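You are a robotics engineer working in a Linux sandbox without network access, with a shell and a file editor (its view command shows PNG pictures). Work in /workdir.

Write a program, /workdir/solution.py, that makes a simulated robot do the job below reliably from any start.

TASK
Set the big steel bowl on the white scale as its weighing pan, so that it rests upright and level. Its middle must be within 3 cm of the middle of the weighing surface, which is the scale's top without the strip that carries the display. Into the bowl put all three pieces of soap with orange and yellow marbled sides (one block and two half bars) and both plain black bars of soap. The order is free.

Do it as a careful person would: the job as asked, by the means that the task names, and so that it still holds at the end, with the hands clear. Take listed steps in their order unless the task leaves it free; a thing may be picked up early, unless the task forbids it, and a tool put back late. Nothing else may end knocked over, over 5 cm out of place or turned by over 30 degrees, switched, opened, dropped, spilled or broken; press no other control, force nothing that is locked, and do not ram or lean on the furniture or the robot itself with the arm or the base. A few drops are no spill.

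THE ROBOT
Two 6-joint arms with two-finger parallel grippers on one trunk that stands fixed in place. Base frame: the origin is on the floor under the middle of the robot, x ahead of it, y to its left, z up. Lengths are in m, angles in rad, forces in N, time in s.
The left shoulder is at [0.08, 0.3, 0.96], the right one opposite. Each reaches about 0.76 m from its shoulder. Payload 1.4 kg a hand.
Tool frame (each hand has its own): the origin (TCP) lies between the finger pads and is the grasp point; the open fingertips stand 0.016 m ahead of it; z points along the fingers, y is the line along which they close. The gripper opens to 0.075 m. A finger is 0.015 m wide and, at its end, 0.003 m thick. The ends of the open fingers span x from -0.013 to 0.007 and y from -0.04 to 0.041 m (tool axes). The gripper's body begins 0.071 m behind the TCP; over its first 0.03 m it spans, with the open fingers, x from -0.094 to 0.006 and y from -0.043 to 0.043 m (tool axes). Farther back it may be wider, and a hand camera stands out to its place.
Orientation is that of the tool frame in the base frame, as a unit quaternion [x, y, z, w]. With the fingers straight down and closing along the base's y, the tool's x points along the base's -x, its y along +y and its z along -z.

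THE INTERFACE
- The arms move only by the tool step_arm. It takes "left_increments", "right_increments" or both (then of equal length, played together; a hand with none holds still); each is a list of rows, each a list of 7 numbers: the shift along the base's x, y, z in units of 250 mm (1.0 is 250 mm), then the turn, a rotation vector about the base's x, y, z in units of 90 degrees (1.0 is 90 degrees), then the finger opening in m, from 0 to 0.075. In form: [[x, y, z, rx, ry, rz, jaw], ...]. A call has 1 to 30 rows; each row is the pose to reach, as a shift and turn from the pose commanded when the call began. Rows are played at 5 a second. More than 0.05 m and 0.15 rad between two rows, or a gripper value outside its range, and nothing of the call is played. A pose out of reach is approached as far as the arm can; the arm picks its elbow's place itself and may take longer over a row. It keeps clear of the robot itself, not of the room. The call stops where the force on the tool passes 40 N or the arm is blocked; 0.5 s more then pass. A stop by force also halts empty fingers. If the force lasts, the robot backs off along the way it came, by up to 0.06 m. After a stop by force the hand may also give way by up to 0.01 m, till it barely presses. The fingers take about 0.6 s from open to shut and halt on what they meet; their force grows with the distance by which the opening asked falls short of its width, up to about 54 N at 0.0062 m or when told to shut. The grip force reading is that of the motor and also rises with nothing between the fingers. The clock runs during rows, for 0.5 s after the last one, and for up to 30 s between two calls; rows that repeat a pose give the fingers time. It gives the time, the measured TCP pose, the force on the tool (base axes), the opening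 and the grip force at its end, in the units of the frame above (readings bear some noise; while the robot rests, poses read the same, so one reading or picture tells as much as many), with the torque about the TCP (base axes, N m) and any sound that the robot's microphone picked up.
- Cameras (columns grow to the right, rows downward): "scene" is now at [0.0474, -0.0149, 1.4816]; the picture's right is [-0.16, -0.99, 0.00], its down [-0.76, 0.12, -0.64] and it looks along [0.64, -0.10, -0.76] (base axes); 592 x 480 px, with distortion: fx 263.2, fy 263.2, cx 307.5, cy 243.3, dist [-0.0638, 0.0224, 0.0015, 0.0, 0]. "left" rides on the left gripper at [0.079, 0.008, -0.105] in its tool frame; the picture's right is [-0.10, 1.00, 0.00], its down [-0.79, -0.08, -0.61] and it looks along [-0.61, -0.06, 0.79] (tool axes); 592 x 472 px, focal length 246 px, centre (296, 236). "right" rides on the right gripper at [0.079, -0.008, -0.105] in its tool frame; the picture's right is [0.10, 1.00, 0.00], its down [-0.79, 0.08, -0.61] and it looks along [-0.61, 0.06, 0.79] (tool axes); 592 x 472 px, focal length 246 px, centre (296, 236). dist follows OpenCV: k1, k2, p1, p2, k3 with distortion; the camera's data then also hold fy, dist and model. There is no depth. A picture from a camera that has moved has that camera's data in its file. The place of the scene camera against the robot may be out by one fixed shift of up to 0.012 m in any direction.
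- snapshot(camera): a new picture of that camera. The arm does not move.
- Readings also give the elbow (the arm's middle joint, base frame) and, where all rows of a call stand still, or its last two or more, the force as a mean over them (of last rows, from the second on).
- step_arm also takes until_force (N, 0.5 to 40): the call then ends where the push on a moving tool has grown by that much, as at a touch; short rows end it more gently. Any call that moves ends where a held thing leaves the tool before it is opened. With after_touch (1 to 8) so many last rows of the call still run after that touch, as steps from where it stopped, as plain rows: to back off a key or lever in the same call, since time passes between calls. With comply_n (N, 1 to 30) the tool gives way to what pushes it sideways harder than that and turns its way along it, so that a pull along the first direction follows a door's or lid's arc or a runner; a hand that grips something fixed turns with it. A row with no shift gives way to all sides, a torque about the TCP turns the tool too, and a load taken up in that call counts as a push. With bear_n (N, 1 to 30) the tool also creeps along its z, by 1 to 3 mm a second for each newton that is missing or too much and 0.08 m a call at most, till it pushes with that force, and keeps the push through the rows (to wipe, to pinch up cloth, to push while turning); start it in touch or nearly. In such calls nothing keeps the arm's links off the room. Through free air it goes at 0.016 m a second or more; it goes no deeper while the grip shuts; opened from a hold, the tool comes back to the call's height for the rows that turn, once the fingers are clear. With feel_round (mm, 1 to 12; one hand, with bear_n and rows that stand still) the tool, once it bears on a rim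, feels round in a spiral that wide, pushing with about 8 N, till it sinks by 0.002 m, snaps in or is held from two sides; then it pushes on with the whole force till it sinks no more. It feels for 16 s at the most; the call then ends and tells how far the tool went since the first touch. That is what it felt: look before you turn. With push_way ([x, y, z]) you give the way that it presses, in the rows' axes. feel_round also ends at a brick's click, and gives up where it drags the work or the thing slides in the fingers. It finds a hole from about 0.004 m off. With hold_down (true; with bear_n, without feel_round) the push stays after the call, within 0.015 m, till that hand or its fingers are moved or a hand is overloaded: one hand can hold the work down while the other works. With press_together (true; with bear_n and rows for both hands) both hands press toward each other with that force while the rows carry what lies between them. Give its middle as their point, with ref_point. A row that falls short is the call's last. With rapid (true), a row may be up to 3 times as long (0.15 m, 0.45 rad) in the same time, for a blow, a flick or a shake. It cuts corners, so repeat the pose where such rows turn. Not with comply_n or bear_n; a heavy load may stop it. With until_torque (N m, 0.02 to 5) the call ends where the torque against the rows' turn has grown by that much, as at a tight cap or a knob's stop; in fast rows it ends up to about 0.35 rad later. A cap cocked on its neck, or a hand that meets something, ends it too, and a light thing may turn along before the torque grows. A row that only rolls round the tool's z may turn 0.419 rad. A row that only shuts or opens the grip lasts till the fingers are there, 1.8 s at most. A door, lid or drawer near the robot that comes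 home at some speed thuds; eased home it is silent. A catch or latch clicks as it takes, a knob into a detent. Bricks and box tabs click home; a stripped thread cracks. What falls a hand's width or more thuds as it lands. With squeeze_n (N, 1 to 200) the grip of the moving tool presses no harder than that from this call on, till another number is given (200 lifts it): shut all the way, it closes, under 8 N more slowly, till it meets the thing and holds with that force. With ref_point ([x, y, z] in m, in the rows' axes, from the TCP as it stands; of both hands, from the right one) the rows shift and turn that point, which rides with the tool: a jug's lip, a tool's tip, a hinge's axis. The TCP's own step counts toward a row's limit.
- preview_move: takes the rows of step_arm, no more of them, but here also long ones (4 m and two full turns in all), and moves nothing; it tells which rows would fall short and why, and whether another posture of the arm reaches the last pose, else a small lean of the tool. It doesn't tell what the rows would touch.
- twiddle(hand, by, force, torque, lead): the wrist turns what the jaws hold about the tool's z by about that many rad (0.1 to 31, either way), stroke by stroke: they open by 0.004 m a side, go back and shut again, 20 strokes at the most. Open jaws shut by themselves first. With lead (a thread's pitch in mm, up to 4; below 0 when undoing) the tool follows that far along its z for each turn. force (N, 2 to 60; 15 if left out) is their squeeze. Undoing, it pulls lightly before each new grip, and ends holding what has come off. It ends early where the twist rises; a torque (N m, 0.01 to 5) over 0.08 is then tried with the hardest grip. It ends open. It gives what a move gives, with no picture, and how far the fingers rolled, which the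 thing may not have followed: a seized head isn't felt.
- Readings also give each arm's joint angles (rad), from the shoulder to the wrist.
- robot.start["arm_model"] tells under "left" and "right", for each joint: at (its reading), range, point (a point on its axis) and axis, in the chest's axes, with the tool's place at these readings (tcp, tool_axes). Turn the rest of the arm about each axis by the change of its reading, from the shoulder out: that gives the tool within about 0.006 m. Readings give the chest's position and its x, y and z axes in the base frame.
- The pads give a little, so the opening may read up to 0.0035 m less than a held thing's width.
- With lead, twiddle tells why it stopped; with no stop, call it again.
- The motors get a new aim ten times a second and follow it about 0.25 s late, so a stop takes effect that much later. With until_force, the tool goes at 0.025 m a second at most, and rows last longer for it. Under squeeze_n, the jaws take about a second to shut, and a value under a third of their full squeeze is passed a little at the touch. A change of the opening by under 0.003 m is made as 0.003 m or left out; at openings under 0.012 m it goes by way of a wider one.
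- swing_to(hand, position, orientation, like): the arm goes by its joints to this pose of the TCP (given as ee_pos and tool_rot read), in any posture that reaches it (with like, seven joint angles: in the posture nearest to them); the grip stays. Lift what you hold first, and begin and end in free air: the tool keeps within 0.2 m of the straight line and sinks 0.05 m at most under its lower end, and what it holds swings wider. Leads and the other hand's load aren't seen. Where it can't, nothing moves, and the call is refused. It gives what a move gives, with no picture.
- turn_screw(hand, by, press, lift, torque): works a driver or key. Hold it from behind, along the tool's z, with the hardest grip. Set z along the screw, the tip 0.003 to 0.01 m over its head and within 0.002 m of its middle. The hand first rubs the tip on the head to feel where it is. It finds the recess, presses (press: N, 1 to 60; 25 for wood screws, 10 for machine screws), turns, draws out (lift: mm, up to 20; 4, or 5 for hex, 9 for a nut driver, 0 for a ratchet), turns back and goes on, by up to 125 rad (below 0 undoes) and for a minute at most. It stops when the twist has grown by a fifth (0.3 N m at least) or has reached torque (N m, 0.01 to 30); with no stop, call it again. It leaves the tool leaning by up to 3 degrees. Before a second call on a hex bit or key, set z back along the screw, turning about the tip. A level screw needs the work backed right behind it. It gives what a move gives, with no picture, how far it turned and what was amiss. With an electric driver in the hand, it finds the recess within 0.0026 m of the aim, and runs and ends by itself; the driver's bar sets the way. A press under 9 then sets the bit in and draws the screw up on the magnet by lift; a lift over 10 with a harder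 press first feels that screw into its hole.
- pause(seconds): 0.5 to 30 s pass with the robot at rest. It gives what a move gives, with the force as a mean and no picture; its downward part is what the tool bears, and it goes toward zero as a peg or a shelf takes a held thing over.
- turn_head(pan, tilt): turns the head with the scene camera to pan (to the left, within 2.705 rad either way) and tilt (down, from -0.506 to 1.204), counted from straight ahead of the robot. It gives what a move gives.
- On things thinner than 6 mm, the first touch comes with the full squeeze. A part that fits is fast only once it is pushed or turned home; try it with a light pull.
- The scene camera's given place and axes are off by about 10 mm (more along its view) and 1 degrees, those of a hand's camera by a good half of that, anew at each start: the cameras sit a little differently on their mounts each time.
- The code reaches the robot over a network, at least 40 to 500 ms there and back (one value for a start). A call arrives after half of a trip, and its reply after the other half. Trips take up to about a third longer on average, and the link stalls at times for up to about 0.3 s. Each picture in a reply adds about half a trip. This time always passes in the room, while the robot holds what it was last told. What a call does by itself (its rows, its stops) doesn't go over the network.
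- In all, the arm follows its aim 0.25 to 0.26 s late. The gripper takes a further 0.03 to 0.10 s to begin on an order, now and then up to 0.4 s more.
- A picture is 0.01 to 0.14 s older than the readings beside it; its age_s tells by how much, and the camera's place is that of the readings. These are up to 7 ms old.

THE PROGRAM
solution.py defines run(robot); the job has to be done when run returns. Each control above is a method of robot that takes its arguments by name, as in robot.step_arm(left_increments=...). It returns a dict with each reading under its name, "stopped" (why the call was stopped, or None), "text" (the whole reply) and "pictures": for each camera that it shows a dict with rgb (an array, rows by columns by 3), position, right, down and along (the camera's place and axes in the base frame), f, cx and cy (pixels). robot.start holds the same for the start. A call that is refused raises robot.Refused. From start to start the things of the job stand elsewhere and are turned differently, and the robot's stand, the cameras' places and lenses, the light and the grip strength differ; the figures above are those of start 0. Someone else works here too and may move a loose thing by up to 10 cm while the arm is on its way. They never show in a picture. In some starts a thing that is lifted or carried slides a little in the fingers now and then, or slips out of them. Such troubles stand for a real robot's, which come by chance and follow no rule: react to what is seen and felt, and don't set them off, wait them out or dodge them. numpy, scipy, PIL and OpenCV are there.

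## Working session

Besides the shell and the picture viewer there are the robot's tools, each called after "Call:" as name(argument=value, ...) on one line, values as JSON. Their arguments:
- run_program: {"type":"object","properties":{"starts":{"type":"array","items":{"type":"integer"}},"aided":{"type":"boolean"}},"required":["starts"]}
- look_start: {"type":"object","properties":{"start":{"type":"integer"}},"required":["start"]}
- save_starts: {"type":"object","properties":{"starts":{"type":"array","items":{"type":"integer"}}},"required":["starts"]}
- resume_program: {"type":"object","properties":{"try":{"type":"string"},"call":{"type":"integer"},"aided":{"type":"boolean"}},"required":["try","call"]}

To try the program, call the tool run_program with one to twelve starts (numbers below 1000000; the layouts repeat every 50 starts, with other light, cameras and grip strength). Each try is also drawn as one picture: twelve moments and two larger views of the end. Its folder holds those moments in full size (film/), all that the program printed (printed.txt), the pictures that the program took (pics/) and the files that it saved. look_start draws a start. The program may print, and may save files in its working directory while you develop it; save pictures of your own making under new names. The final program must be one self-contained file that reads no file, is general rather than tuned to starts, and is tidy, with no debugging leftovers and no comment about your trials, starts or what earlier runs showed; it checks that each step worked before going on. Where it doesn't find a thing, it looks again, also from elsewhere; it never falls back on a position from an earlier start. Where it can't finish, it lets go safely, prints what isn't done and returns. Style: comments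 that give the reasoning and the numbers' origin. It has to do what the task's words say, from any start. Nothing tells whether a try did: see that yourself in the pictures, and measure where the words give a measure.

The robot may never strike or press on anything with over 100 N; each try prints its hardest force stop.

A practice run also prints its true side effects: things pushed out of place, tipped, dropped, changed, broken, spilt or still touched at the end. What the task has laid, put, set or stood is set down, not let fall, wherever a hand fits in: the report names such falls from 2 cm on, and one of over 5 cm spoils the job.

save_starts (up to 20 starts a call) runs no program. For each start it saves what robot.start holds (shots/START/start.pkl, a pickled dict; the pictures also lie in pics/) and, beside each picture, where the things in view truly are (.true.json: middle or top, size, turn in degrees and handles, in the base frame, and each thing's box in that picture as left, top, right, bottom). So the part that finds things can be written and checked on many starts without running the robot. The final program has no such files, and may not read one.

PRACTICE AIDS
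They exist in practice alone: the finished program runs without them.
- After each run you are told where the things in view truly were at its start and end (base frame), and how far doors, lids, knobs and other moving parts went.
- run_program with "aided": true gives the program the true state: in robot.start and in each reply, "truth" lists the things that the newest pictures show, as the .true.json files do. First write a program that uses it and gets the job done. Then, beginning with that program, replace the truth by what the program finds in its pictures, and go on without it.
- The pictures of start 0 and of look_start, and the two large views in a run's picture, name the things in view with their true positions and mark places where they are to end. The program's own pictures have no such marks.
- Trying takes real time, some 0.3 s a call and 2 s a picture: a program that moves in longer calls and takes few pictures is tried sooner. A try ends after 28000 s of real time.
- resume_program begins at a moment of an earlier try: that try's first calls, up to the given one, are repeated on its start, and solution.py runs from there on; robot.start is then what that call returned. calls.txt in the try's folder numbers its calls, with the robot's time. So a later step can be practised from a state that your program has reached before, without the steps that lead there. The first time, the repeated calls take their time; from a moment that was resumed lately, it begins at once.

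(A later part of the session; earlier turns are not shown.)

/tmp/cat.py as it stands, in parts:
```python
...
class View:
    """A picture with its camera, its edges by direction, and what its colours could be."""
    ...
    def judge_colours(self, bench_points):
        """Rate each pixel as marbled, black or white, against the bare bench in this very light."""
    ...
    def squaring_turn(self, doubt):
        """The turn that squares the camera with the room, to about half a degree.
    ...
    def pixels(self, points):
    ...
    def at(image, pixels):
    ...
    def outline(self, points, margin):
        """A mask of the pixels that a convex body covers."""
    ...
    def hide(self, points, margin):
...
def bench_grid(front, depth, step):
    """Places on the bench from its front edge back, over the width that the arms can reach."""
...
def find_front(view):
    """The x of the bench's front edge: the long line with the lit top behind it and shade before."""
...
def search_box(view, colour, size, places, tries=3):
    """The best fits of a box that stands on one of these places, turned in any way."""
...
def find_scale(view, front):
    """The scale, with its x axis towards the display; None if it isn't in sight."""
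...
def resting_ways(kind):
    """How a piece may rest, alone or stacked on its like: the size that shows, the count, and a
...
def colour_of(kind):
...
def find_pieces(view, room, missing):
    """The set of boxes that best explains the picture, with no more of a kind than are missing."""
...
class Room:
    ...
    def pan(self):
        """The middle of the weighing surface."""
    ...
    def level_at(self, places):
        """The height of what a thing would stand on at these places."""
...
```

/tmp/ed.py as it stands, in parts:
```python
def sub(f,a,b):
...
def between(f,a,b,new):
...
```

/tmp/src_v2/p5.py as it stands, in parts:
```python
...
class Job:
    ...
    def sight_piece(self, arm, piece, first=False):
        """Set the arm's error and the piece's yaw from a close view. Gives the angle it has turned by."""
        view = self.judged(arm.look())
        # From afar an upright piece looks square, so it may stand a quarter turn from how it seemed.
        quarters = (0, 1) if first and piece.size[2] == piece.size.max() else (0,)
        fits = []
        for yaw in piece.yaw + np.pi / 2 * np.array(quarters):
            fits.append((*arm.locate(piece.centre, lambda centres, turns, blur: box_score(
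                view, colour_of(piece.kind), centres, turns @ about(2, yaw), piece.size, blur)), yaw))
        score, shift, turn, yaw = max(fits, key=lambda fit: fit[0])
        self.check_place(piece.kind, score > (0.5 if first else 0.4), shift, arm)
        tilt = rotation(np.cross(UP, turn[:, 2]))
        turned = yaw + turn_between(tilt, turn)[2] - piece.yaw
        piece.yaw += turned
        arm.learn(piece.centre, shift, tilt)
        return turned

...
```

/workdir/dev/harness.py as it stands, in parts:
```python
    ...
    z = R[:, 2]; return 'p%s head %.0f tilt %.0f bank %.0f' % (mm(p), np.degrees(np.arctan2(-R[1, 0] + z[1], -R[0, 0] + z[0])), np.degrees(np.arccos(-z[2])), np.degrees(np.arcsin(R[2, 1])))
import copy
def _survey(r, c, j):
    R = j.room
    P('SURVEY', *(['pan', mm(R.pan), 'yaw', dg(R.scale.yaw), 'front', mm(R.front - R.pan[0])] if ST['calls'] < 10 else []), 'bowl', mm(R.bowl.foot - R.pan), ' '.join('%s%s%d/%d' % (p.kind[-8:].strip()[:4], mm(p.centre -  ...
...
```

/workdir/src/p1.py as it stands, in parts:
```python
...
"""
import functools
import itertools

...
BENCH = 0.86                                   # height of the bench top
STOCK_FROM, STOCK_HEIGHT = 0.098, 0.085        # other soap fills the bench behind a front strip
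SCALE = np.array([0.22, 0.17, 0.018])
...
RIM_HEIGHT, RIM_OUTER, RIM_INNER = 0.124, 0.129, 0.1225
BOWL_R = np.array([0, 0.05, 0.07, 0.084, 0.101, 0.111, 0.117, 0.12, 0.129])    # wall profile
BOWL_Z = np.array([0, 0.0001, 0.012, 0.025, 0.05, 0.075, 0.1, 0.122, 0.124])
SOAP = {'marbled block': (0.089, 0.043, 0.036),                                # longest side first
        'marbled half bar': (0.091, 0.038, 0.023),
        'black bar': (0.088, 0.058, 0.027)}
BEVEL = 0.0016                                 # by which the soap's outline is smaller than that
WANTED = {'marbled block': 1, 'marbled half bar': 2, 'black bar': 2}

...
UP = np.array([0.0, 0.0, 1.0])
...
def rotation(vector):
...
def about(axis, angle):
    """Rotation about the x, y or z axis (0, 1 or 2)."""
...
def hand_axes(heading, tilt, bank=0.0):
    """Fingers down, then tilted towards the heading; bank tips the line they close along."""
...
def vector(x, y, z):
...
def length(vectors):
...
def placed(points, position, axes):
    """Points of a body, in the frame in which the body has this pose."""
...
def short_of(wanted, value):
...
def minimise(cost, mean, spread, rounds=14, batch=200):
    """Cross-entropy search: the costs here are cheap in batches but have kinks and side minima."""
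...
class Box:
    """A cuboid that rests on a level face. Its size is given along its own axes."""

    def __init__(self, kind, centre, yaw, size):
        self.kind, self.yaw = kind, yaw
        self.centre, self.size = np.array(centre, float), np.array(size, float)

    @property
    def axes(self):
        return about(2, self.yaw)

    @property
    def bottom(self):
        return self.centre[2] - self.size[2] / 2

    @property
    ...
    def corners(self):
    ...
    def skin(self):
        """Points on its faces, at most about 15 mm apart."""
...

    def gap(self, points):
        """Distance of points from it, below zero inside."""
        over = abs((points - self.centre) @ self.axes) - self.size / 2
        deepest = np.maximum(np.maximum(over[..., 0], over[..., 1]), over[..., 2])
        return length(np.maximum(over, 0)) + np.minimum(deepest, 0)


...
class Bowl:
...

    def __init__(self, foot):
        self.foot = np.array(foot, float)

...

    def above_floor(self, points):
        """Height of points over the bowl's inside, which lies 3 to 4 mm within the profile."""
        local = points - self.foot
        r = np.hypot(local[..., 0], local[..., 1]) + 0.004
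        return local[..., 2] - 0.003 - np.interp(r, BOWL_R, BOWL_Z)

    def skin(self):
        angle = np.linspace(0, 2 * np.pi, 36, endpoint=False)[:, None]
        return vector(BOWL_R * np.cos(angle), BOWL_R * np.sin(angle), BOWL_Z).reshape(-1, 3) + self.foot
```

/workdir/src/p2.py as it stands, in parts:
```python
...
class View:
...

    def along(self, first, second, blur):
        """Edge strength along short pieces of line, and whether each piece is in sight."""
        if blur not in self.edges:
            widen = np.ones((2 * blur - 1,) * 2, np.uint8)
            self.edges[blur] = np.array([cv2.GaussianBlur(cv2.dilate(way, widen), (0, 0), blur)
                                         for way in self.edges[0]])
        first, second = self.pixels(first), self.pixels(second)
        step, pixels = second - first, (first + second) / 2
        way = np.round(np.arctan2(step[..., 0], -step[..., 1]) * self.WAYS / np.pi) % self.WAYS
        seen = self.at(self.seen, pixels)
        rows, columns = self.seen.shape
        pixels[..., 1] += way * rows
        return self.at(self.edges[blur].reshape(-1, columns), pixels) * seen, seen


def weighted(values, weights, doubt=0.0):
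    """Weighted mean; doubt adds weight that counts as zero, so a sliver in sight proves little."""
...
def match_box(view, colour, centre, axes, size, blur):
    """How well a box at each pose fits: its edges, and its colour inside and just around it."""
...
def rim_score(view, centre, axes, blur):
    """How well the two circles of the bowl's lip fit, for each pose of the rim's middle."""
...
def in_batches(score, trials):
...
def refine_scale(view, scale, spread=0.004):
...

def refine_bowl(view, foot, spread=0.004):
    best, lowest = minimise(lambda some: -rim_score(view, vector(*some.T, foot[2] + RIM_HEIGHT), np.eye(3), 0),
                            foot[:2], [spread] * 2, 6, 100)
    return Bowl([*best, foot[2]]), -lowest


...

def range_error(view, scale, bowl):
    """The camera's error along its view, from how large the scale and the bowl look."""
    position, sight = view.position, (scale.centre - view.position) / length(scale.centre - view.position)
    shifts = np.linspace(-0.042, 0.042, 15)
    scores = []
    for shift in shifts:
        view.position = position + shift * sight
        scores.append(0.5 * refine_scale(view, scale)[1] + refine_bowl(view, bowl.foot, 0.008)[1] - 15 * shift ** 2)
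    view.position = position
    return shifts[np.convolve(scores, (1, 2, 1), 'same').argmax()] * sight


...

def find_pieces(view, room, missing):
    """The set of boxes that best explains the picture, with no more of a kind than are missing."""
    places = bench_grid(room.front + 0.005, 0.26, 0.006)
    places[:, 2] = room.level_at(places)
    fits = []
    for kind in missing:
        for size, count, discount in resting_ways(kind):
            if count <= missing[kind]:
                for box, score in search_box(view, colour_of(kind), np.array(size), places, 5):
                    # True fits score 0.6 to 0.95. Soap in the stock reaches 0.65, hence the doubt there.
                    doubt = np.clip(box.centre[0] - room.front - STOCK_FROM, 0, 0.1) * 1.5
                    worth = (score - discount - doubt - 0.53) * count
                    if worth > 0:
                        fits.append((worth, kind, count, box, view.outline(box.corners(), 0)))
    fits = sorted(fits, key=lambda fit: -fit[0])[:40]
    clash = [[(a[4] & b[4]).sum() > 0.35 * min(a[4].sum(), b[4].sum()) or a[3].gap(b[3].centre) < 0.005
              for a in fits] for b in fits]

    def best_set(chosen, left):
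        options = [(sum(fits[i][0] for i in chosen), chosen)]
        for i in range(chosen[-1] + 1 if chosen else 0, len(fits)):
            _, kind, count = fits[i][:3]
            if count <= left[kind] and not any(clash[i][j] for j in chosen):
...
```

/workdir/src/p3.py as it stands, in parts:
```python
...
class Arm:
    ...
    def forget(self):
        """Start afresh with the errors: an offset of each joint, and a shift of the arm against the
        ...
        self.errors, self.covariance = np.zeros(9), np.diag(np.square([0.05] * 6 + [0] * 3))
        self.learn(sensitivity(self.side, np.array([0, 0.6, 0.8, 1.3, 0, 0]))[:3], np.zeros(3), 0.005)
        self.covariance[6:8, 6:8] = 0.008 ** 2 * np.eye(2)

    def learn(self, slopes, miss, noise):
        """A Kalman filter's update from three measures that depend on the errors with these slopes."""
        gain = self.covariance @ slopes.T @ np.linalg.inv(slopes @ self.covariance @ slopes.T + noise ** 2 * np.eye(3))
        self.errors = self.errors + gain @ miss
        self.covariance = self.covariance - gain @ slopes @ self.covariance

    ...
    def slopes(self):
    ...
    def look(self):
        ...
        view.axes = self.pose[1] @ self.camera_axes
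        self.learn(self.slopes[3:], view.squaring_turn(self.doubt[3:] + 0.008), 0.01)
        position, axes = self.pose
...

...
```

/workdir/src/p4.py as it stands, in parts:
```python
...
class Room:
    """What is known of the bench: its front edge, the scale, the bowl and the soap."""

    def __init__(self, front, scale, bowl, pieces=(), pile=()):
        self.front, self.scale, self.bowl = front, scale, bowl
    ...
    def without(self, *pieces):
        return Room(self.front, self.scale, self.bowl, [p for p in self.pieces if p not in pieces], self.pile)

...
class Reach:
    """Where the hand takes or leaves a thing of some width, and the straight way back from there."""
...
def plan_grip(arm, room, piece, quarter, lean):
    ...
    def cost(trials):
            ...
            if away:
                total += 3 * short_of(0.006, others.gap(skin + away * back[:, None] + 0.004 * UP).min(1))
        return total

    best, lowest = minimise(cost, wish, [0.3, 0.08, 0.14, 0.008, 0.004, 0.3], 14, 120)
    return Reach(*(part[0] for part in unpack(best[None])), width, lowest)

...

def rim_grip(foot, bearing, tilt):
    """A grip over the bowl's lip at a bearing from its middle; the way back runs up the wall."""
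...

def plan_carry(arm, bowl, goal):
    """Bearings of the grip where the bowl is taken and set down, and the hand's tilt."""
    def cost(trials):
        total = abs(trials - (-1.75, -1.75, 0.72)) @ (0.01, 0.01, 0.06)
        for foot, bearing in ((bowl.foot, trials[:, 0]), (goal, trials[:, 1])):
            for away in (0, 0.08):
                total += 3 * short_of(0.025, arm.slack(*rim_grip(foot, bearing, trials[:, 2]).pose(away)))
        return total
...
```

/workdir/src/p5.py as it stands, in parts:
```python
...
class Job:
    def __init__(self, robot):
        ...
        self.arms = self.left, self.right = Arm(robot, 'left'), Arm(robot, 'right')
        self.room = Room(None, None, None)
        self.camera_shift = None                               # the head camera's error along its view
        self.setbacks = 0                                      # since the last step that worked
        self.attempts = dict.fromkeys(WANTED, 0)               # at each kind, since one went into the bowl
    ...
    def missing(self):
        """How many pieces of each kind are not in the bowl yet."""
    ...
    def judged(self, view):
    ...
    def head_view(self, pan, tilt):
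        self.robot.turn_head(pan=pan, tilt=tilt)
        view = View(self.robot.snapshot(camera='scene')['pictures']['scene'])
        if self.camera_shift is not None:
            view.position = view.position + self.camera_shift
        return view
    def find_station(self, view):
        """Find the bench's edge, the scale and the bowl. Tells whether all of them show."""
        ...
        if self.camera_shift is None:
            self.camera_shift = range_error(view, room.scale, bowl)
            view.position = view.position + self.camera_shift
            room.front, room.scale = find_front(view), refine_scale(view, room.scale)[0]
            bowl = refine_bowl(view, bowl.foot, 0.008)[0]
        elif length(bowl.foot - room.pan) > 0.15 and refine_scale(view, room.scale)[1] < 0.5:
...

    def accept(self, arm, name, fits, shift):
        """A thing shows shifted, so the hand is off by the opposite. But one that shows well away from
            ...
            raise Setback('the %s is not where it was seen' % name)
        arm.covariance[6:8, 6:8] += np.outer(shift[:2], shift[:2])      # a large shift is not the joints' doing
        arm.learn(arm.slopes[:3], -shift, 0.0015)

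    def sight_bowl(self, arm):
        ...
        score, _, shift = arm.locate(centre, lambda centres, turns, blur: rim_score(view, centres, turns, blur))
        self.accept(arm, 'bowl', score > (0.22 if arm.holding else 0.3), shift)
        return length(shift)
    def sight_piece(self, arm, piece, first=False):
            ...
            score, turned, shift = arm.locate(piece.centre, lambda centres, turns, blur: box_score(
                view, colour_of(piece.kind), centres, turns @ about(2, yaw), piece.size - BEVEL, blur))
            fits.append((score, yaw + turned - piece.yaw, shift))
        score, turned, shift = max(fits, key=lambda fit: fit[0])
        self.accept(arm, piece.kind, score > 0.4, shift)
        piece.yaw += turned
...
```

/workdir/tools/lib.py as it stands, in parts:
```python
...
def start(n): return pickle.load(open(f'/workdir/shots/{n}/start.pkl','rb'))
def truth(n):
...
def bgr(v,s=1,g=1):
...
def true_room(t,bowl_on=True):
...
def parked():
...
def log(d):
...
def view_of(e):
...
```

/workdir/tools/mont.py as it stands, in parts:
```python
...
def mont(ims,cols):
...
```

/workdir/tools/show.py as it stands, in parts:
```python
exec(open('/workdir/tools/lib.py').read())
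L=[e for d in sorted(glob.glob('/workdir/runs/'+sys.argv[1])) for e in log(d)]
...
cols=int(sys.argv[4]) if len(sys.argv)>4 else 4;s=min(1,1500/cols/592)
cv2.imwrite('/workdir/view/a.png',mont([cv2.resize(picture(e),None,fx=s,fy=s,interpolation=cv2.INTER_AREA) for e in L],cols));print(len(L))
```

```bash
cd /workdir && python - <<'E'
exec(open('/tmp/ed.py').read())
sub('src/p1.py',"'black bar': (0.088, 0.058, 0.027)","'black bar': (0.089, 0.059, 0.027)")
sub('src/p3.py','''        """A Kalman filter's update from three measures that depend on the errors with these slopes."""
        gain = self.covariance @ slopes.T @ np.linalg.inv(slopes @ self.covariance @ slopes.T + noise ** 2 * np.eye(3))''','''        """A Kalman filter's update from three measures that depend on the errors with these slopes."""
        gain = self.covariance @ slopes.T @ np.linalg.inv(slopes @ self.covariance @ slopes.T + noise)''')
sub('src/p3.py','np.zeros(3), 0.005)','np.zeros(3), 0.005 ** 2 * np.eye(3))')
sub('src/p3.py','+ 0.008), 0.01)','+ 0.008), 0.01 ** 2 * np.eye(3))')
sub('src/p5.py','def accept(self, arm, name, fits, shift):','def accept(self, arm, name, fits, shift, vague):')
sub('src/p5.py','''        arm.covariance[6:8, 6:8] += np.outer(shift[:2], shift[:2])      # a large shift is not the joints' doing
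        arm.learn(arm.slopes[:3], -shift, 0.0015)''','''        if length(shift[:2]) > 0.015:                          # which can't be the joints' doing
            arm.covariance[6:8, 6:8] += np.outer(shift[:2], shift[:2])
        arm.learn(arm.slopes[:3], -shift, 0.001 ** 2 * np.eye(3) + np.outer(vague, vague))''')
sub('src/p5.py',"else 0.3), shift)","else 0.3), shift, 0.01 * (centre - view.position))")
sub('src/p5.py',"score > 0.4, shift)","score > 0.4, shift, 0.045 * (piece.centre - view.position))")
E
(OMP_NUM_THREADS=1 python /tmp/rp.py 0 & OMP_NUM_THREADS=1 python /tmp/rp.py 1; wait) 2>&1 | tail; python /tmp/rps.py | grep -v -E " old |_start6 (1[5-9]|2)|bowl 0"
cat > /tmp/hd2.py <<'E'
exec(open('/workdir/tools/lib.py').read())
ims=[]
for d in sorted(glob.glob('runs/01[567]_*')):
    e=log(d)[0];v=View(e['pic']);v.axes=rotation(v.squaring_turn(np.full(3,.025)))@v.axes
    f=find_front(v);v.judge_colours(bench_grid(f+.02,.06,.02));s=find_scale(v,f)
    x,y=np.mgrid[-.13:.13:.001,.1:-.1:-.001];x=-x
    P=placed(vector(x,y,.009),s.centre,s.axes);px=v.pixels(P).astype(np.float32)
    im=cv2.remap(bgr(v,1,2.5),px,None,cv2.INTER_CUBIC)
    x, y = np.mgrid[0.07:0.1:0.002, -0.07:0.07:0.002]
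    ends=[v.at(v.rgb[...,0],v.pixels(placed(vector(w*x,y,.009),s.centre,s.axes))) for w in(1,-1)]
    cv2.putText(im,'%s %.3f %.3f'%(d[-7:].strip('_')[5:],*[np.mean(np.percentile(e,80)-e) for e in ends]),(3,14),0,.5,(255,0,0),2);ims.append(im)
cv2.imwrite('view/a.png',mont(ims,8))
E
python /tmp/hd2.py
```

```text
black bar         70 new med [ 1.1 -3.7 -2.1] p90 [ 3.9 10.7  4.5] score [0.44 0.55 0.73] dy [-1. -0.  0.] t 0.5
bowl              29 new med [ 0.4  0.  -0.4] p90 [6.7 2.6 3. ] score [0.34 0.44 0.5 ] dy [0. 0. 0.] t 0.8
bowlH             91 new med [ 0.2 -0.  -0.1] p90 [7.1 2.2 3.1] score [0.33 0.41 0.45] dy [0. 0. 0.] t 0.8
marbled block     45 new med [-0.1 -0.3 -1.8] p90 [3.5 2.6 7.4] score [0.56 0.73 0.8 ] dy [-4. -2.  2.] t 0.7
marbled half bar  87 new med [ 1.3  1.5 -0.9] p90 [4.3 6.2 3.9] score [0.43 0.64 0.75] dy [-2. -1.  1.] t 0.5
_start0 17 bowl 1 0.34/0.50 gt 0.33 [-14.  19.  -6.] [-12.  12.  -1.] 0
_start2 171 half bar 1 0.68/0.60 gt 0.31 [-2. -3.  2.] [ 5.  9. -2.] -1
_start2 272 lack bar 1 0.91/0.86 gt 0.18 [-0. -4. -3.] [  4. -54.  -8.] 0
_start2 276 lack bar 1 0.71/0.68 gt 0.27 [-0. -4.  1.] [  3. -12.  -6.] 0
start17 75 half bar 1 1.01/1.03 gt 0.26 [ -3. -11.   8.] [  6.   6. -10.] -1
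start17 83 half bar 1 0.90/1.01 gt 0.24 [-0.  2.  5.] [ 4.  9. -7.] -1
start17 101 bowlH 1 0.33/0.34 gt 0.37 [ 8. -7. -0.] [19. -1. -5.] 0
_start4 113 half bar 1 0.59/0.65 gt 0.28 [-2. -8.  1.] [ 5.  9. -4.] 0
_start7 58 ed block 0 0.20/0.46 gt 0.27 [10. 30. -4.] [17. 85. -1.] 1
_start7 209 lack bar 1 0.94/0.93 gt 0.21 [ 1. -2. -1.] [  4. -41.  -2.] 0
_start7 258 ed block 1 0.84/0.88 gt 0.30 [ -4.   2. -15.] [12. -3.  8.] 1
_start7 261 ed block 1 0.90/0.89 gt 0.25 [ 6. -0. -1.] [ 6. -3. 12.] 1
start10 103 ed block 1 0.80/0.88 gt 0.28 [  1.   4. -11.] [ 1. -5. 10.] 4
_start1 272 lack bar 1 0.84/0.83 gt 0.24 [-0. -3. -3.] [  2. -11.  -6.] 0
start34 77 ed block 1 0.92/0.91 gt 0.28 [ 10.  -0. -15.] [ 0. -3. 12.] 2
start34 80 ed block 1 0.91/0.94 gt 0.25 [ 5. -4. -4.] [ 1. -2. 11.] -1
start34 425 lack bar 1 1.01/0.94 gt 0.29 [-7. -3. -3.] [  5. -11.  -6.] 0
start34 429 lack bar 1 0.68/0.67 gt 0.28 [-1. -4. -3.] [  2. -12.  -4.] 0
```

View /workdir/view/a.png

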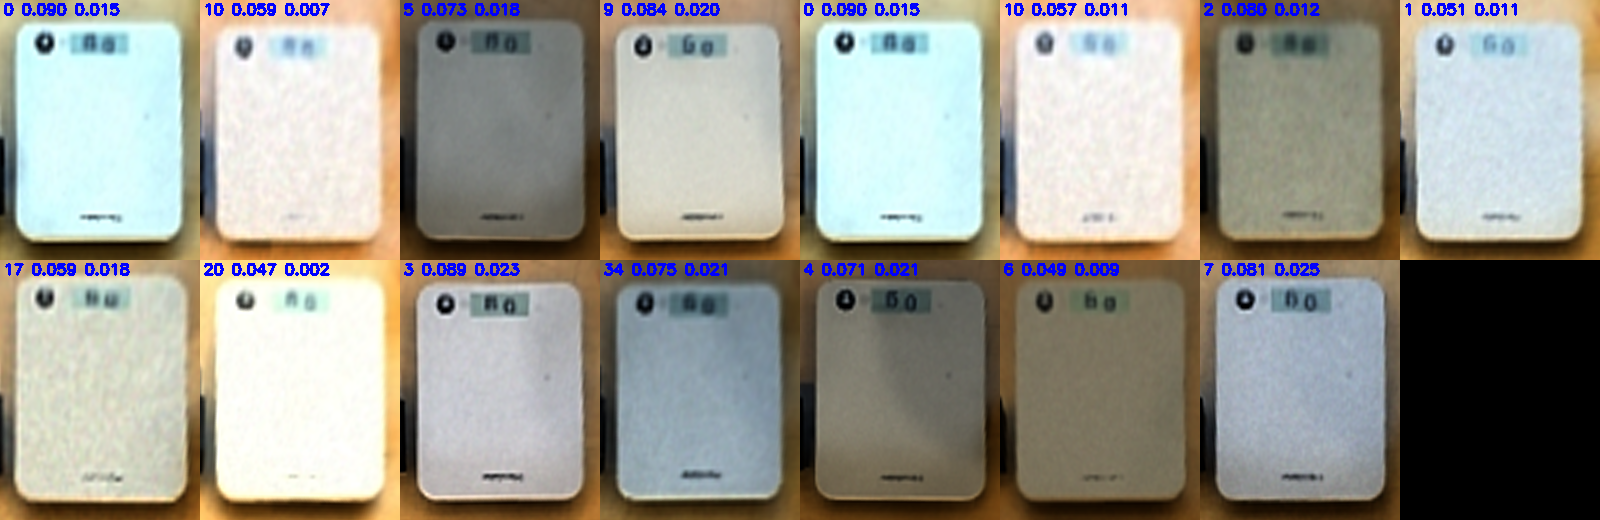

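```bash
cd /workdir && python - <<'E'
exec(open('/tmp/ed.py').read())
sub('src/p1.py',"'black bar': (0.089, 0.059, 0.027)","'black bar': (0.088, 0.058, 0.027)")
sub('src/p1.py',"(0.089, 0.043, 0.036),   ","(0.088, 0.042, 0.035),   ")
sub('src/p1.py',"(0.091, 0.038, 0.023)","(0.089, 0.037, 0.022)")
sub('src/p1.py',"BEVEL = 0.0016                                 # by which the soap's outline is smaller than that\n","")
sub('src/p5.py',"piece.size - BEVEL, blur","piece.size, blur")
sub('src/p5.py','''['scene'])
''','''['scene'])
        view.axes = rotation(view.squaring_turn(np.full(3, 0.02))) @ view.axes       # it is about a degree off
''')
E
(OMP_NUM_THREADS=1 python /tmp/rp.py 0 & OMP_NUM_THREADS=1 python /tmp/rp.py 1; wait) 2>&1 | tail; python /tmp/rps.py | grep -v -E " old |_start6 (1[5-9]|2)|bowl 0"
cat > /tmp/hd.py <<'E'
exec(open('/workdir/tools/lib.py').read())
class Rb:
    def turn_head(s,**k):pass
    def snapshot(s,camera): return {'pictures':{camera:s.pic}}
S=[(d[-11:],log(d)[0]['pic'],log(d)[0]['truth']) for d in sorted(glob.glob(sys.argv[2]))]
S=[(n,p,t or truth(int(n.split('start')[1])%50)) for n,p,t in S]
if len(sys.argv)>3:S+=[(n,p,truth(n)) for n,p in parked()]
R=[]
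for n,p,t in S[int(sys.argv[1])::2]:
  for rep in range(3):
    rb=Rb();rb.start=start(0);job=Job(rb);rb.pic=p;v=job.head_view(0,0)
    if not job.find_station(v): print(n,'no station');continue
    job.judged(v).hide(job.room.bowl.skin(),2);P=find_pieces(v,job.room,job.missing)
    tr=true_room(t,False);r=job.room;off=r.pan-tr.pan
    worst=max(min(length(q.centre-off-x.centre) for q in P if q.kind==x.kind) for x in tr.pieces) if len(P)==5 else 1
    row=np.r_[1000*off[:2],1000*(r.bowl.foot-tr.bowl.foot-off)[:2],1000*worst,1000*(r.front-r.pan[0]+.118),(np.degrees(r.scale.yaw)+90)%360-90];R.append(row)
    if abs(row[2:4]).max()>7 or row[4]>9 or abs(row[6])>3:print(n,row.round(1),job.camera_shift)
R=np.array(R);print(len(R),'mean',np.median(R,0).round(1),'sd  ',R.std(0).round(1))
E
(OMP_NUM_THREADS=1 python /tmp/hd.py 0 'runs/01[67]_*' p & OMP_NUM_THREADS=1 python /tmp/hd.py 1 'runs/01[67]_*' p; wait) 2>&1 | tail -20
```

```text
black bar         70 new med [ 1.  -2.5 -1.1] p90 [3.6 8.6 4.3] score [0.45 0.56 0.71] dy [-1. -0.  1.] t 0.5
bowl              29 new med [ 0.4  0.  -0.4] p90 [6.7 2.6 3. ] score [0.34 0.44 0.5 ] dy [0. 0. 0.] t 0.8
bowlH             91 new med [ 0.1 -0.2 -0.2] p90 [6.7 2.  3.1] score [0.32 0.41 0.45] dy [0. 0. 0.] t 0.8
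marbled block     45 new med [-0.8  0.3  0.3] p90 [5.7 1.7 4.8] score [0.56 0.74 0.81] dy [-4. -2.  1.] t 0.7
marbled half bar  87 new med [-0.1 -0.8  1.1] p90 [4.  7.8 3.9] score [0.45 0.62 0.75] dy [-2. -1.  0.] t 0.5
_start0 17 bowl 1 0.34/0.50 gt 0.33 [-14.  19.  -6.] [-12.  12.  -1.] 0
_start0 178 half bar 1 0.77/0.84 gt 0.30 [ 6. 14. -0.] [ -4. -12.   3.] 0
_start2 272 lack bar 1 0.86/0.86 gt 0.18 [ 0. -9. -5.] [  4. -52.  -8.] 0
_start2 276 lack bar 1 0.68/0.68 gt 0.27 [ 0. -7. -0.] [ 3. -9. -4.] 0
start17 101 bowlH 1 0.32/0.34 gt 0.37 [  4. -10.   6.] [17. -2. -4.] 0
start17 328 half bar 1 0.77/0.72 gt 0.35 [-2.  1. -5.] [ -3. -11.   6.] 3
_start7 58 ed block 0 0.20/0.46 gt 0.27 [11. 30. -1.] [17. 85.  1.] 1
_start7 209 lack bar 1 0.91/0.93 gt 0.21 [ 2. -7. -2.] [  4. -39.  -1.] 0
start10 103 ed block 1 0.81/0.88 gt 0.28 [ 5. -1.  3.] [-10.   3.   3.] -3
start20 127 half bar 1 0.62/0.76 gt 0.28 [-7. -5. -5.] [12. 17.  2.] -5
start34 77 ed block 1 0.90/0.91 gt 0.28 [ 12.  -1. -17.] [-3. -1. 14.] 2
start34 80 ed block 1 0.91/0.94 gt 0.25 [ 9. -6. -5.] [-4.  1. 13.] -1
start34 425 lack bar 1 0.93/0.94 gt 0.29 [-7. -9. -7.] [  5. -10.  -6.] 0
start34 429 lack bar 1 0.67/0.67 gt 0.28 [ 0. -5. -2.] [  1. -10.  -5.] 0
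4 [-8.9 14.2  0.6  0.1 19.   4.9 -0.2] [ 0.007 -0.001 -0.009]
4 [-9.1 14.2  0.7  0.1 19.   5.1 -0.2] [ 0.007 -0.001 -0.009]
4 [-8.9 14.3  0.6 -0.  19.2  4.9 -0.2] [ 0.007 -0.001 -0.009]
39 mean [ 0.5  2.6  0.6 -2.1  5.4  4.4  0. ] sd   [9.4 7.  1.2 1.9 3.7 1.  0.4]
18 [-21.2  17.1   1.9  -2.    9.4   5.2  -0.5] [-0.004  0.     0.005]
18 [-21.3  17.1   1.9  -2.1   9.4   5.3  -0.5] [-0.004  0.     0.005]
18 [-21.2  17.2   1.9  -2.    9.4   5.2  -0.5] [-0.004  0.     0.005]
8 [ 2.4 17.8 -0.4 -4.1 18.6  3.6 -0.2] [-0.022  0.003  0.028]
8 [ 2.5 17.9  0.  -4.1 18.7  3.5 -0.2] [-0.022  0.003  0.028]
8 [ 2.4 17.9 -0.3 -4.1 18.9  3.6 -0.2] [-0.022  0.003  0.028]
39 mean [-6.4  0.8  1.9 -2.   5.9  4.5 -0.1] sd   [10.4  7.3  1.4  1.4  3.5  0.7  0.3]
```

```bash
cd /workdir && cat > /tmp/fp.py <<'E'
exec(open('/workdir/tools/lib.py').read())
out=[]
for d in sorted(glob.glob(sys.argv[2]))[int(sys.argv[1])::2]:
    S=[e for e in log(d) if e['what']=='survey' and 'label' not in e]
    for e in [S[0],S[2],S[len(S)//2+1],S[-1]]:
        v=view_of(e);r=e['room'];v.judge_colours(bench_grid(r.front+.02,.06,.02));v.hide(r.bowl.skin(),2)
        places=bench_grid(r.front+.005,.26,.006);places[:,2]=r.level_at(places)
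        for kind in WANTED:
            for size,count,disc in resting_ways(kind):
                for box,sc in search_box(v,colour_of(kind),np.array(size),places,5):
                    m=v.outline(box.corners(),0)
                    ov=max([(m&v.outline(p.corners(),0)).sum()/m.sum() for p in r.pieces],default=0)
                    hit=any(p.kind==kind and length((p.centre-box.centre)[:2])<.008 and abs(p.size[:2]-box.size[:2]).max()<.004 and abs(max(q.top for q in r.pieces if length((q.centre-p.centre)[:2])<.01)-box.top)<.005 for p in r.pieces)
                    out.append((d[-7:],e['call'],kind,np.round(np.array(size)*1000).astype(int).tolist(),sc,disc,box.centre-r.pan,ov,hit,box.centre[0]-r.front))
pickle.dump(out,open('/tmp/fp%s.pkl'%sys.argv[1],'wb'))
E
(OMP_NUM_THREADS=1 python /tmp/fp.py 0 'runs/01[67]_*' & OMP_NUM_THREADS=1 python /tmp/fp.py 1 'runs/01[67]_*'; wait) 2>&1 | tail; cat > /tmp/fps.py <<'E'
import pickle,numpy as np
O=sum([pickle.load(open('/tmp/fp%d.pkl'%i,'rb')) for i in(0,1)],[])
for k in sorted({(o[2],tuple(o[3])) for o in O}):
    S=[o for o in O if (o[2],tuple(o[3]))==k]
    t=[o[4] for o in S if o[8]];f=sorted([o for o in S if o[7]<.2],key=lambda o:-o[4])
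    print(k,'true',len(t),np.percentile(t,[0,10,50]).round(2) if t else '','false',' '.join('%.2f%s'%(o[4],(o[6][:2]*1000).round().astype(int)) for o in f[:12:3]))
E
python /tmp/fps.py
```

```text
('black bar', (58, 27, 88)) true 0  false 0.77[  22 -252] 0.62[-82 -46] 0.58[-81 -43] 0.53[-81  54]
('black bar', (88, 27, 58)) true 0  false 0.78[  15 -244] 0.67[154 228] 0.65[-81 -32] 0.64[138 228]
('black bar', (88, 58, 27)) true 0  false 0.64[158 228] 0.62[161 227] 0.61[160 229] 0.61[147 227]
('black bar', (88, 58, 54)) true 52 [0.76 0.81 0.86] false 0.71[  48 -237] 0.61[-66 -37] 0.57[-66 -28] 0.57[-66 -28]
('marbled block', (42, 35, 88)) true 38 [0.63 0.68 0.77] false 0.69[159 123] 0.65[159 122] 0.52[-27 450] 0.51[-17 466]
('marbled block', (88, 35, 42)) true 0  false 0.64[ 30 459] 0.59[ 14 449] 0.57[ 33 503] 0.57[ 18 454]
('marbled block', (88, 42, 35)) true 0  false 0.60[ 43 460] 0.55[ 25 454] 0.54[ 28 460] 0.53[ 10 451]
('marbled half bar', (37, 22, 89)) true 0  false 0.60[158 125] 0.55[-33 449] 0.53[-22 459] 0.53[  4 476]
('marbled half bar', (89, 22, 37)) true 6 [0.64 0.66 0.69] false 0.67[  2 463] 0.63[ -9 449] 0.63[  9 445] 0.62[  6 461]
('marbled half bar', (89, 22, 74)) true 40 [0.67 0.8  0.9 ] false 0.67[ -5 447] 0.62[ -2 441] 0.62[ -2 441] 0.61[166 557]
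('marbled half bar', (89, 37, 22)) true 0  false 0.66[  8 452] 0.61[ -2 451] 0.60[ -2 454] 0.58[ 38 506]
```

```bash
cd /workdir && cat > /tmp/ch.py <<'E'
exec(open('/workdir/tools/lib.py').read())
for d in sorted(glob.glob(sys.argv[1])):
    S=[e for e in log(d) if e['what']=='survey' and 'label' not in e];row=[]
    for a,b in zip(S,S[1:]):
        if length(a['room'].bowl.foot-b['room'].bowl.foot)>.03: continue
        va,vb=view_of(a),view_of(b);an=np.linspace(0,2*np.pi,24)
        m=vb.outline(b['room'].bowl.foot+vector(.11*np.cos(an),.11*np.sin(an),RIM_HEIGHT),0)
        A,B=[cv2.GaussianBlur(v.rgb,(0,0),1.2) for v in(va,vb)]
        D=abs(A-B).max(2)
        row.append('%s%.3f/%d'%('+' if len(b['room'].pile)>len(a['room'].pile) else '=',(D[m]>.1).mean(),1000*length(a['room'].bowl.foot-b['room'].bowl.foot)))
    print(d[-7:],' '.join(row))
E
python /tmp/ch.py 'runs/01[67]_*'
```

```text
_start0 +0.140/0 +0.145/0 =0.000/0 +0.057/0 +0.271/0 +0.331/0
start10 =0.000/0 +0.170/1 +0.142/0 +0.251/1 =0.000/0 +0.504/0 +0.131/3
_start2 =0.000/0 +0.106/0 +0.133/0 +0.054/4 +0.137/1 +0.155/2
_start1 +0.121/0 +0.090/0 +0.050/0 =0.000/0 +0.600/0 +0.362/1
start17 =0.000/0 =0.000/0 +0.395/17 =0.000/0 =0.000/0 =0.000/0 +0.178/3 +0.163/0 +0.289/0 =0.000/0 +0.226/0
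start20 =0.000/0 +0.111/0 +0.086/0 +0.074/2 +0.189/0 +0.351/0
_start3 +0.152/0 +0.099/0 =0.000/0 +0.094/0 +0.163/0 +0.490/4
start34 +0.112/1 +0.110/0 +0.269/8 =0.205/11 +0.086/0 +0.237/3
_start4 +0.160/0 +0.051/0 +0.101/0 +0.449/4 +0.147/0
_start6 +0.115/0 =0.000/0 =0.000/0 =0.000/0
_start7 =0.000/0 =0.000/0 +0.097/0 +0.093/0 +0.241/0 +0.230/0 +0.186/0
```

```bash
cd /workdir && python - <<'E'
exec(open('/tmp/ed.py').read())
# ---- tilted bowl
between('src/p1.py','    def __init__(self, foot):','    def above_floor','''    def __init__(self, foot, axes=np.eye(3)):
        self.foot, self.axes = np.array(foot, float), axes

    @property
    def rim(self):
        return self.foot + self.axes[..., 2] * RIM_HEIGHT

    def gap(self, points):
        local = (points - self.foot) @ self.axes
        i = np.hypot(local[..., 0], local[..., 1]) / 0.002 + 0.5
        j = (local[..., 2] + 0.03) / 0.002 + 0.5
        rows, columns = self.WALL.shape
        return self.WALL[np.minimum(i, rows - 1).astype(int), np.clip(j, 0, columns - 1).astype(int)]

    def outside(self, points):
        """How far points lie outside the bowl taken as a solid."""
        local = points - self.foot
        return np.maximum(local[..., 2] - RIM_HEIGHT, length(local[..., :2]) - np.interp(local[..., 2], BOWL_Z, BOWL_R))

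''')
sub('src/p1.py',"return vector(BOWL_R * np.cos(angle), BOWL_R * np.sin(angle), BOWL_Z).reshape(-1, 3) + self.foot","return placed(vector(BOWL_R * np.cos(angle), BOWL_R * np.sin(angle), BOWL_Z).reshape(-1, 3), self.foot, self.axes)")
between('src/p2.py','def refine_bowl','def range_error','''def refine_bowl(view, room, bowl, spread=0.004):
    def cost(places):
        bowls = room.bowl_at(places)
        return -rim_score(view, bowls.rim, bowls.axes, 0)
    best, lowest = minimise(cost, bowl.foot[:2], [spread] * 2, 6, 100)
    return room.bowl_at(best), -lowest


def find_bowl(view, room):
    """The bowl, standing on the bench or the scale; None if it isn't in sight."""
    places = bench_grid(room.front, 0.36, 0.006)[:, :2]
    angle = np.linspace(-2, 2, 16)
    wall = vector(0.105 * np.cos(angle), 0.105 * np.sin(angle), 0)

    def score(some):
        # The wall mirrors the dim room, which tells the bowl from other round things.
        bowls = room.bowl_at(some)
        dark = view.at(view.colours['dark'], view.pixels(bowls.rim[:, None] + wall)).mean(1)
        return rim_score(view, bowls.rim, bowls.axes, 1) + 0.15 * dark

    bowl, fit = refine_bowl(view, room, room.bowl_at(places[in_batches(score, places).argmax()]))
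    return bowl if fit > 0.25 else None


''')
sub('src/p2.py','def range_error(view, scale, bowl):','def range_error(view, room, bowl):')
sub('src/p2.py','''    position, sight = view.position, (scale.centre - view.position) / length(scale.centre - view.position)
''','''    position, sight = view.position, (room.pan - view.position) / length(room.pan - view.position)
''')
sub('src/p2.py','''        scores.append(0.5 * refine_scale(view, scale)[1] + refine_bowl(view, bowl.foot, 0.008)[1] - 15 * shift ** 2)''','''        scores.append(0.5 * refine_scale(view, room.scale)[1] + refine_bowl(view, room, bowl, 0.008)[1] - 15 * shift ** 2)''')
sub('src/p4.py','''    def gap(self, points):
        gaps = points[..., 2] - BENCH''','''    def bowl_at(self, places):
        """How the bowl stands with its foot at these x and y. Beside the scale's edge it leans away."""
        places = vector(places[..., 0], places[..., 1], self.scale.centre[2])
        local = (places - self.scale.centre) @ self.scale.axes
        away = (local - np.clip(local, -SCALE / 2, SCALE / 2)) @ self.scale.axes.T
        reach = length(away)
        lean = (reach > 0) * short_of(SCALE[2], np.interp(reach, BOWL_R, BOWL_Z)) / (reach + BOWL_R[1])
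        places[..., 2] = self.level_at(places) + BOWL_R[1] * lean
        return Bowl(places, rotation(np.cross(UP, away) * (lean / (reach + 1e-9))[..., None]))

    def gap(self, points):
        gaps = points[..., 2] - BENCH''')
between('src/p4.py','def rim_grip','def plan_carry','''def rim_grip(bowl, bearing, tilt):
    """A grip over the bowl's lip at a bearing from its middle; the way back runs up the wall."""
    outward = bowl.axes @ about(2, bearing)
    wall = outward @ about(1, 0.22)                            # the wall leans out by about 13 degrees
    return Reach(bowl.rim + 0.122 * outward[..., 0] - 0.026 * wall[..., 2], wall @ hand_axes(np.pi / 2, tilt),
                 wall[..., 2], width=0.014)


''')
sub('src/p4.py','''        for foot, bearing in ((bowl.foot, trials[:, 0]), (goal, trials[:, 1])):''','''        for standing, bearing in ((bowl, trials[:, 0]), (goal, trials[:, 1])):''')
sub('src/p4.py','rim_grip(foot, bearing, trials[:, 2]).pose','rim_grip(standing, bearing, trials[:, 2]).pose')
# ---- line of sight
sub('src/p4.py','''                total += 3 * short_of(0.006, others.gap(skin + away * back[:, None] + 0.004 * UP).min(1))
''','''                total += 3 * short_of(0.006, others.gap(skin + away * back[:, None] + 0.004 * UP).min(1))
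                # The camera has to see the piece from here, past the bowl.
                sight = np.linspace(at + axes @ arm.camera_at, piece.centre, 7, axis=1)
                total += short_of(0.015, room.bowl.outside(sight)).max(1)
''')
# ---- change, stock filter
sub('src/p2.py','''    def along(self, first, second, blur):''','''    def change(self, earlier, points):
        """The share of a body's outline in which an earlier picture from the same place is different."""
        difference = abs(cv2.GaussianBlur(self.rgb - earlier.rgb, (0, 0), 1.2)).max(2)
        return weighted(difference.ravel() > 0.1, self.outline(points, 0).ravel())

    def along(self, first, second, blur):''')
between('src/p2.py','def find_pieces','    fits = sorted(fits','''def is_stock(view, box, room):
    """Clay and charcoal bars in the stock come near the wanted soap in colour. But behind the strip,
    a piece either was seen there at first, or it has brought its colour there since."""
    if room.first_view is None or box.centre[0] < room.front + STOCK_FROM:
        return False
    if any(colour_of(piece.kind) == box.kind and piece.gap(box.centre) < 0.01 for piece in room.first_pieces):
        return False
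    before, now = (match_box(some, box.kind, box.centre[None], box.axes[None], box.size, 0)[1][0]
                   for some in (room.first_view, view))
    return before > 0.6 * now


def find_pieces(view, room, missing):
    """The set of boxes that best explains the picture, with no more of a kind than are missing."""
    places = bench_grid(room.front + 0.005, 0.26, 0.006)
    places[:, 2] = room.level_at(places)
    fits = []
    for kind in missing:
        for size, count, discount in resting_ways(kind):
            if count <= missing[kind]:
                for box, score in search_box(view, colour_of(kind), np.array(size), places, 5):
                    # True fits score 0.6 to 0.95. Soap in the stock reaches 0.65, hence the doubt there.
                    doubt = np.clip(box.centre[0] - room.front - STOCK_FROM, 0, 0.1) * (0.5 if room.first_view else 1.5)
                    worth = (score - discount - doubt - 0.53) * count
                    if worth > 0 and room.bowl.outside(box.corners()).min() > -0.008 and not is_stock(view, box, room):
                        fits.append((worth, kind, count, box, view.outline(box.corners(), 0)))
''')
between('src/p4.py','    def __init__(self, front, scale','    @property','''    def __init__(self):
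        self.front = self.scale = self.bowl = None
        self.pieces, self.pile = [], []                        # on the bench, and in the bowl
        self.first_view, self.first_pieces = None, []          # as it was before any soap was touched

''')
sub('src/p4.py','''        return Room(self.front, self.scale, self.bowl, [p for p in self.pieces if p not in pieces], self.pile)''','''        rest = copy.copy(self)
        rest.pieces = [piece for piece in self.pieces if piece not in pieces]
        return rest''')
sub('src/p1.py','import functools\n','import copy\nimport functools\n')
sub('src/p5.py','Room(None, None, None)','Room()')
sub('src/p5.py','''        self.setbacks = 0                                      # since''','''        self.last_view = None                                  # from the last survey
        self.carried = None                                    # the kind of the piece last taken since then
        self.setbacks = 0                                      # since''')
sub('src/p5.py','range_error(view, room.scale, bowl)','range_error(view, room, bowl)')
sub('src/p5.py','refine_bowl(view, bowl.foot, 0.008)[0]','refine_bowl(view, room, bowl, 0.008)[0]')
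E
grep -n "def survey" -A16 src/p5.py | head -3
```

```text
78:    def survey(self):
79-        """Look over the bench with the hands out of the way, turning the head till everything shows."""
80-        self.park()
```

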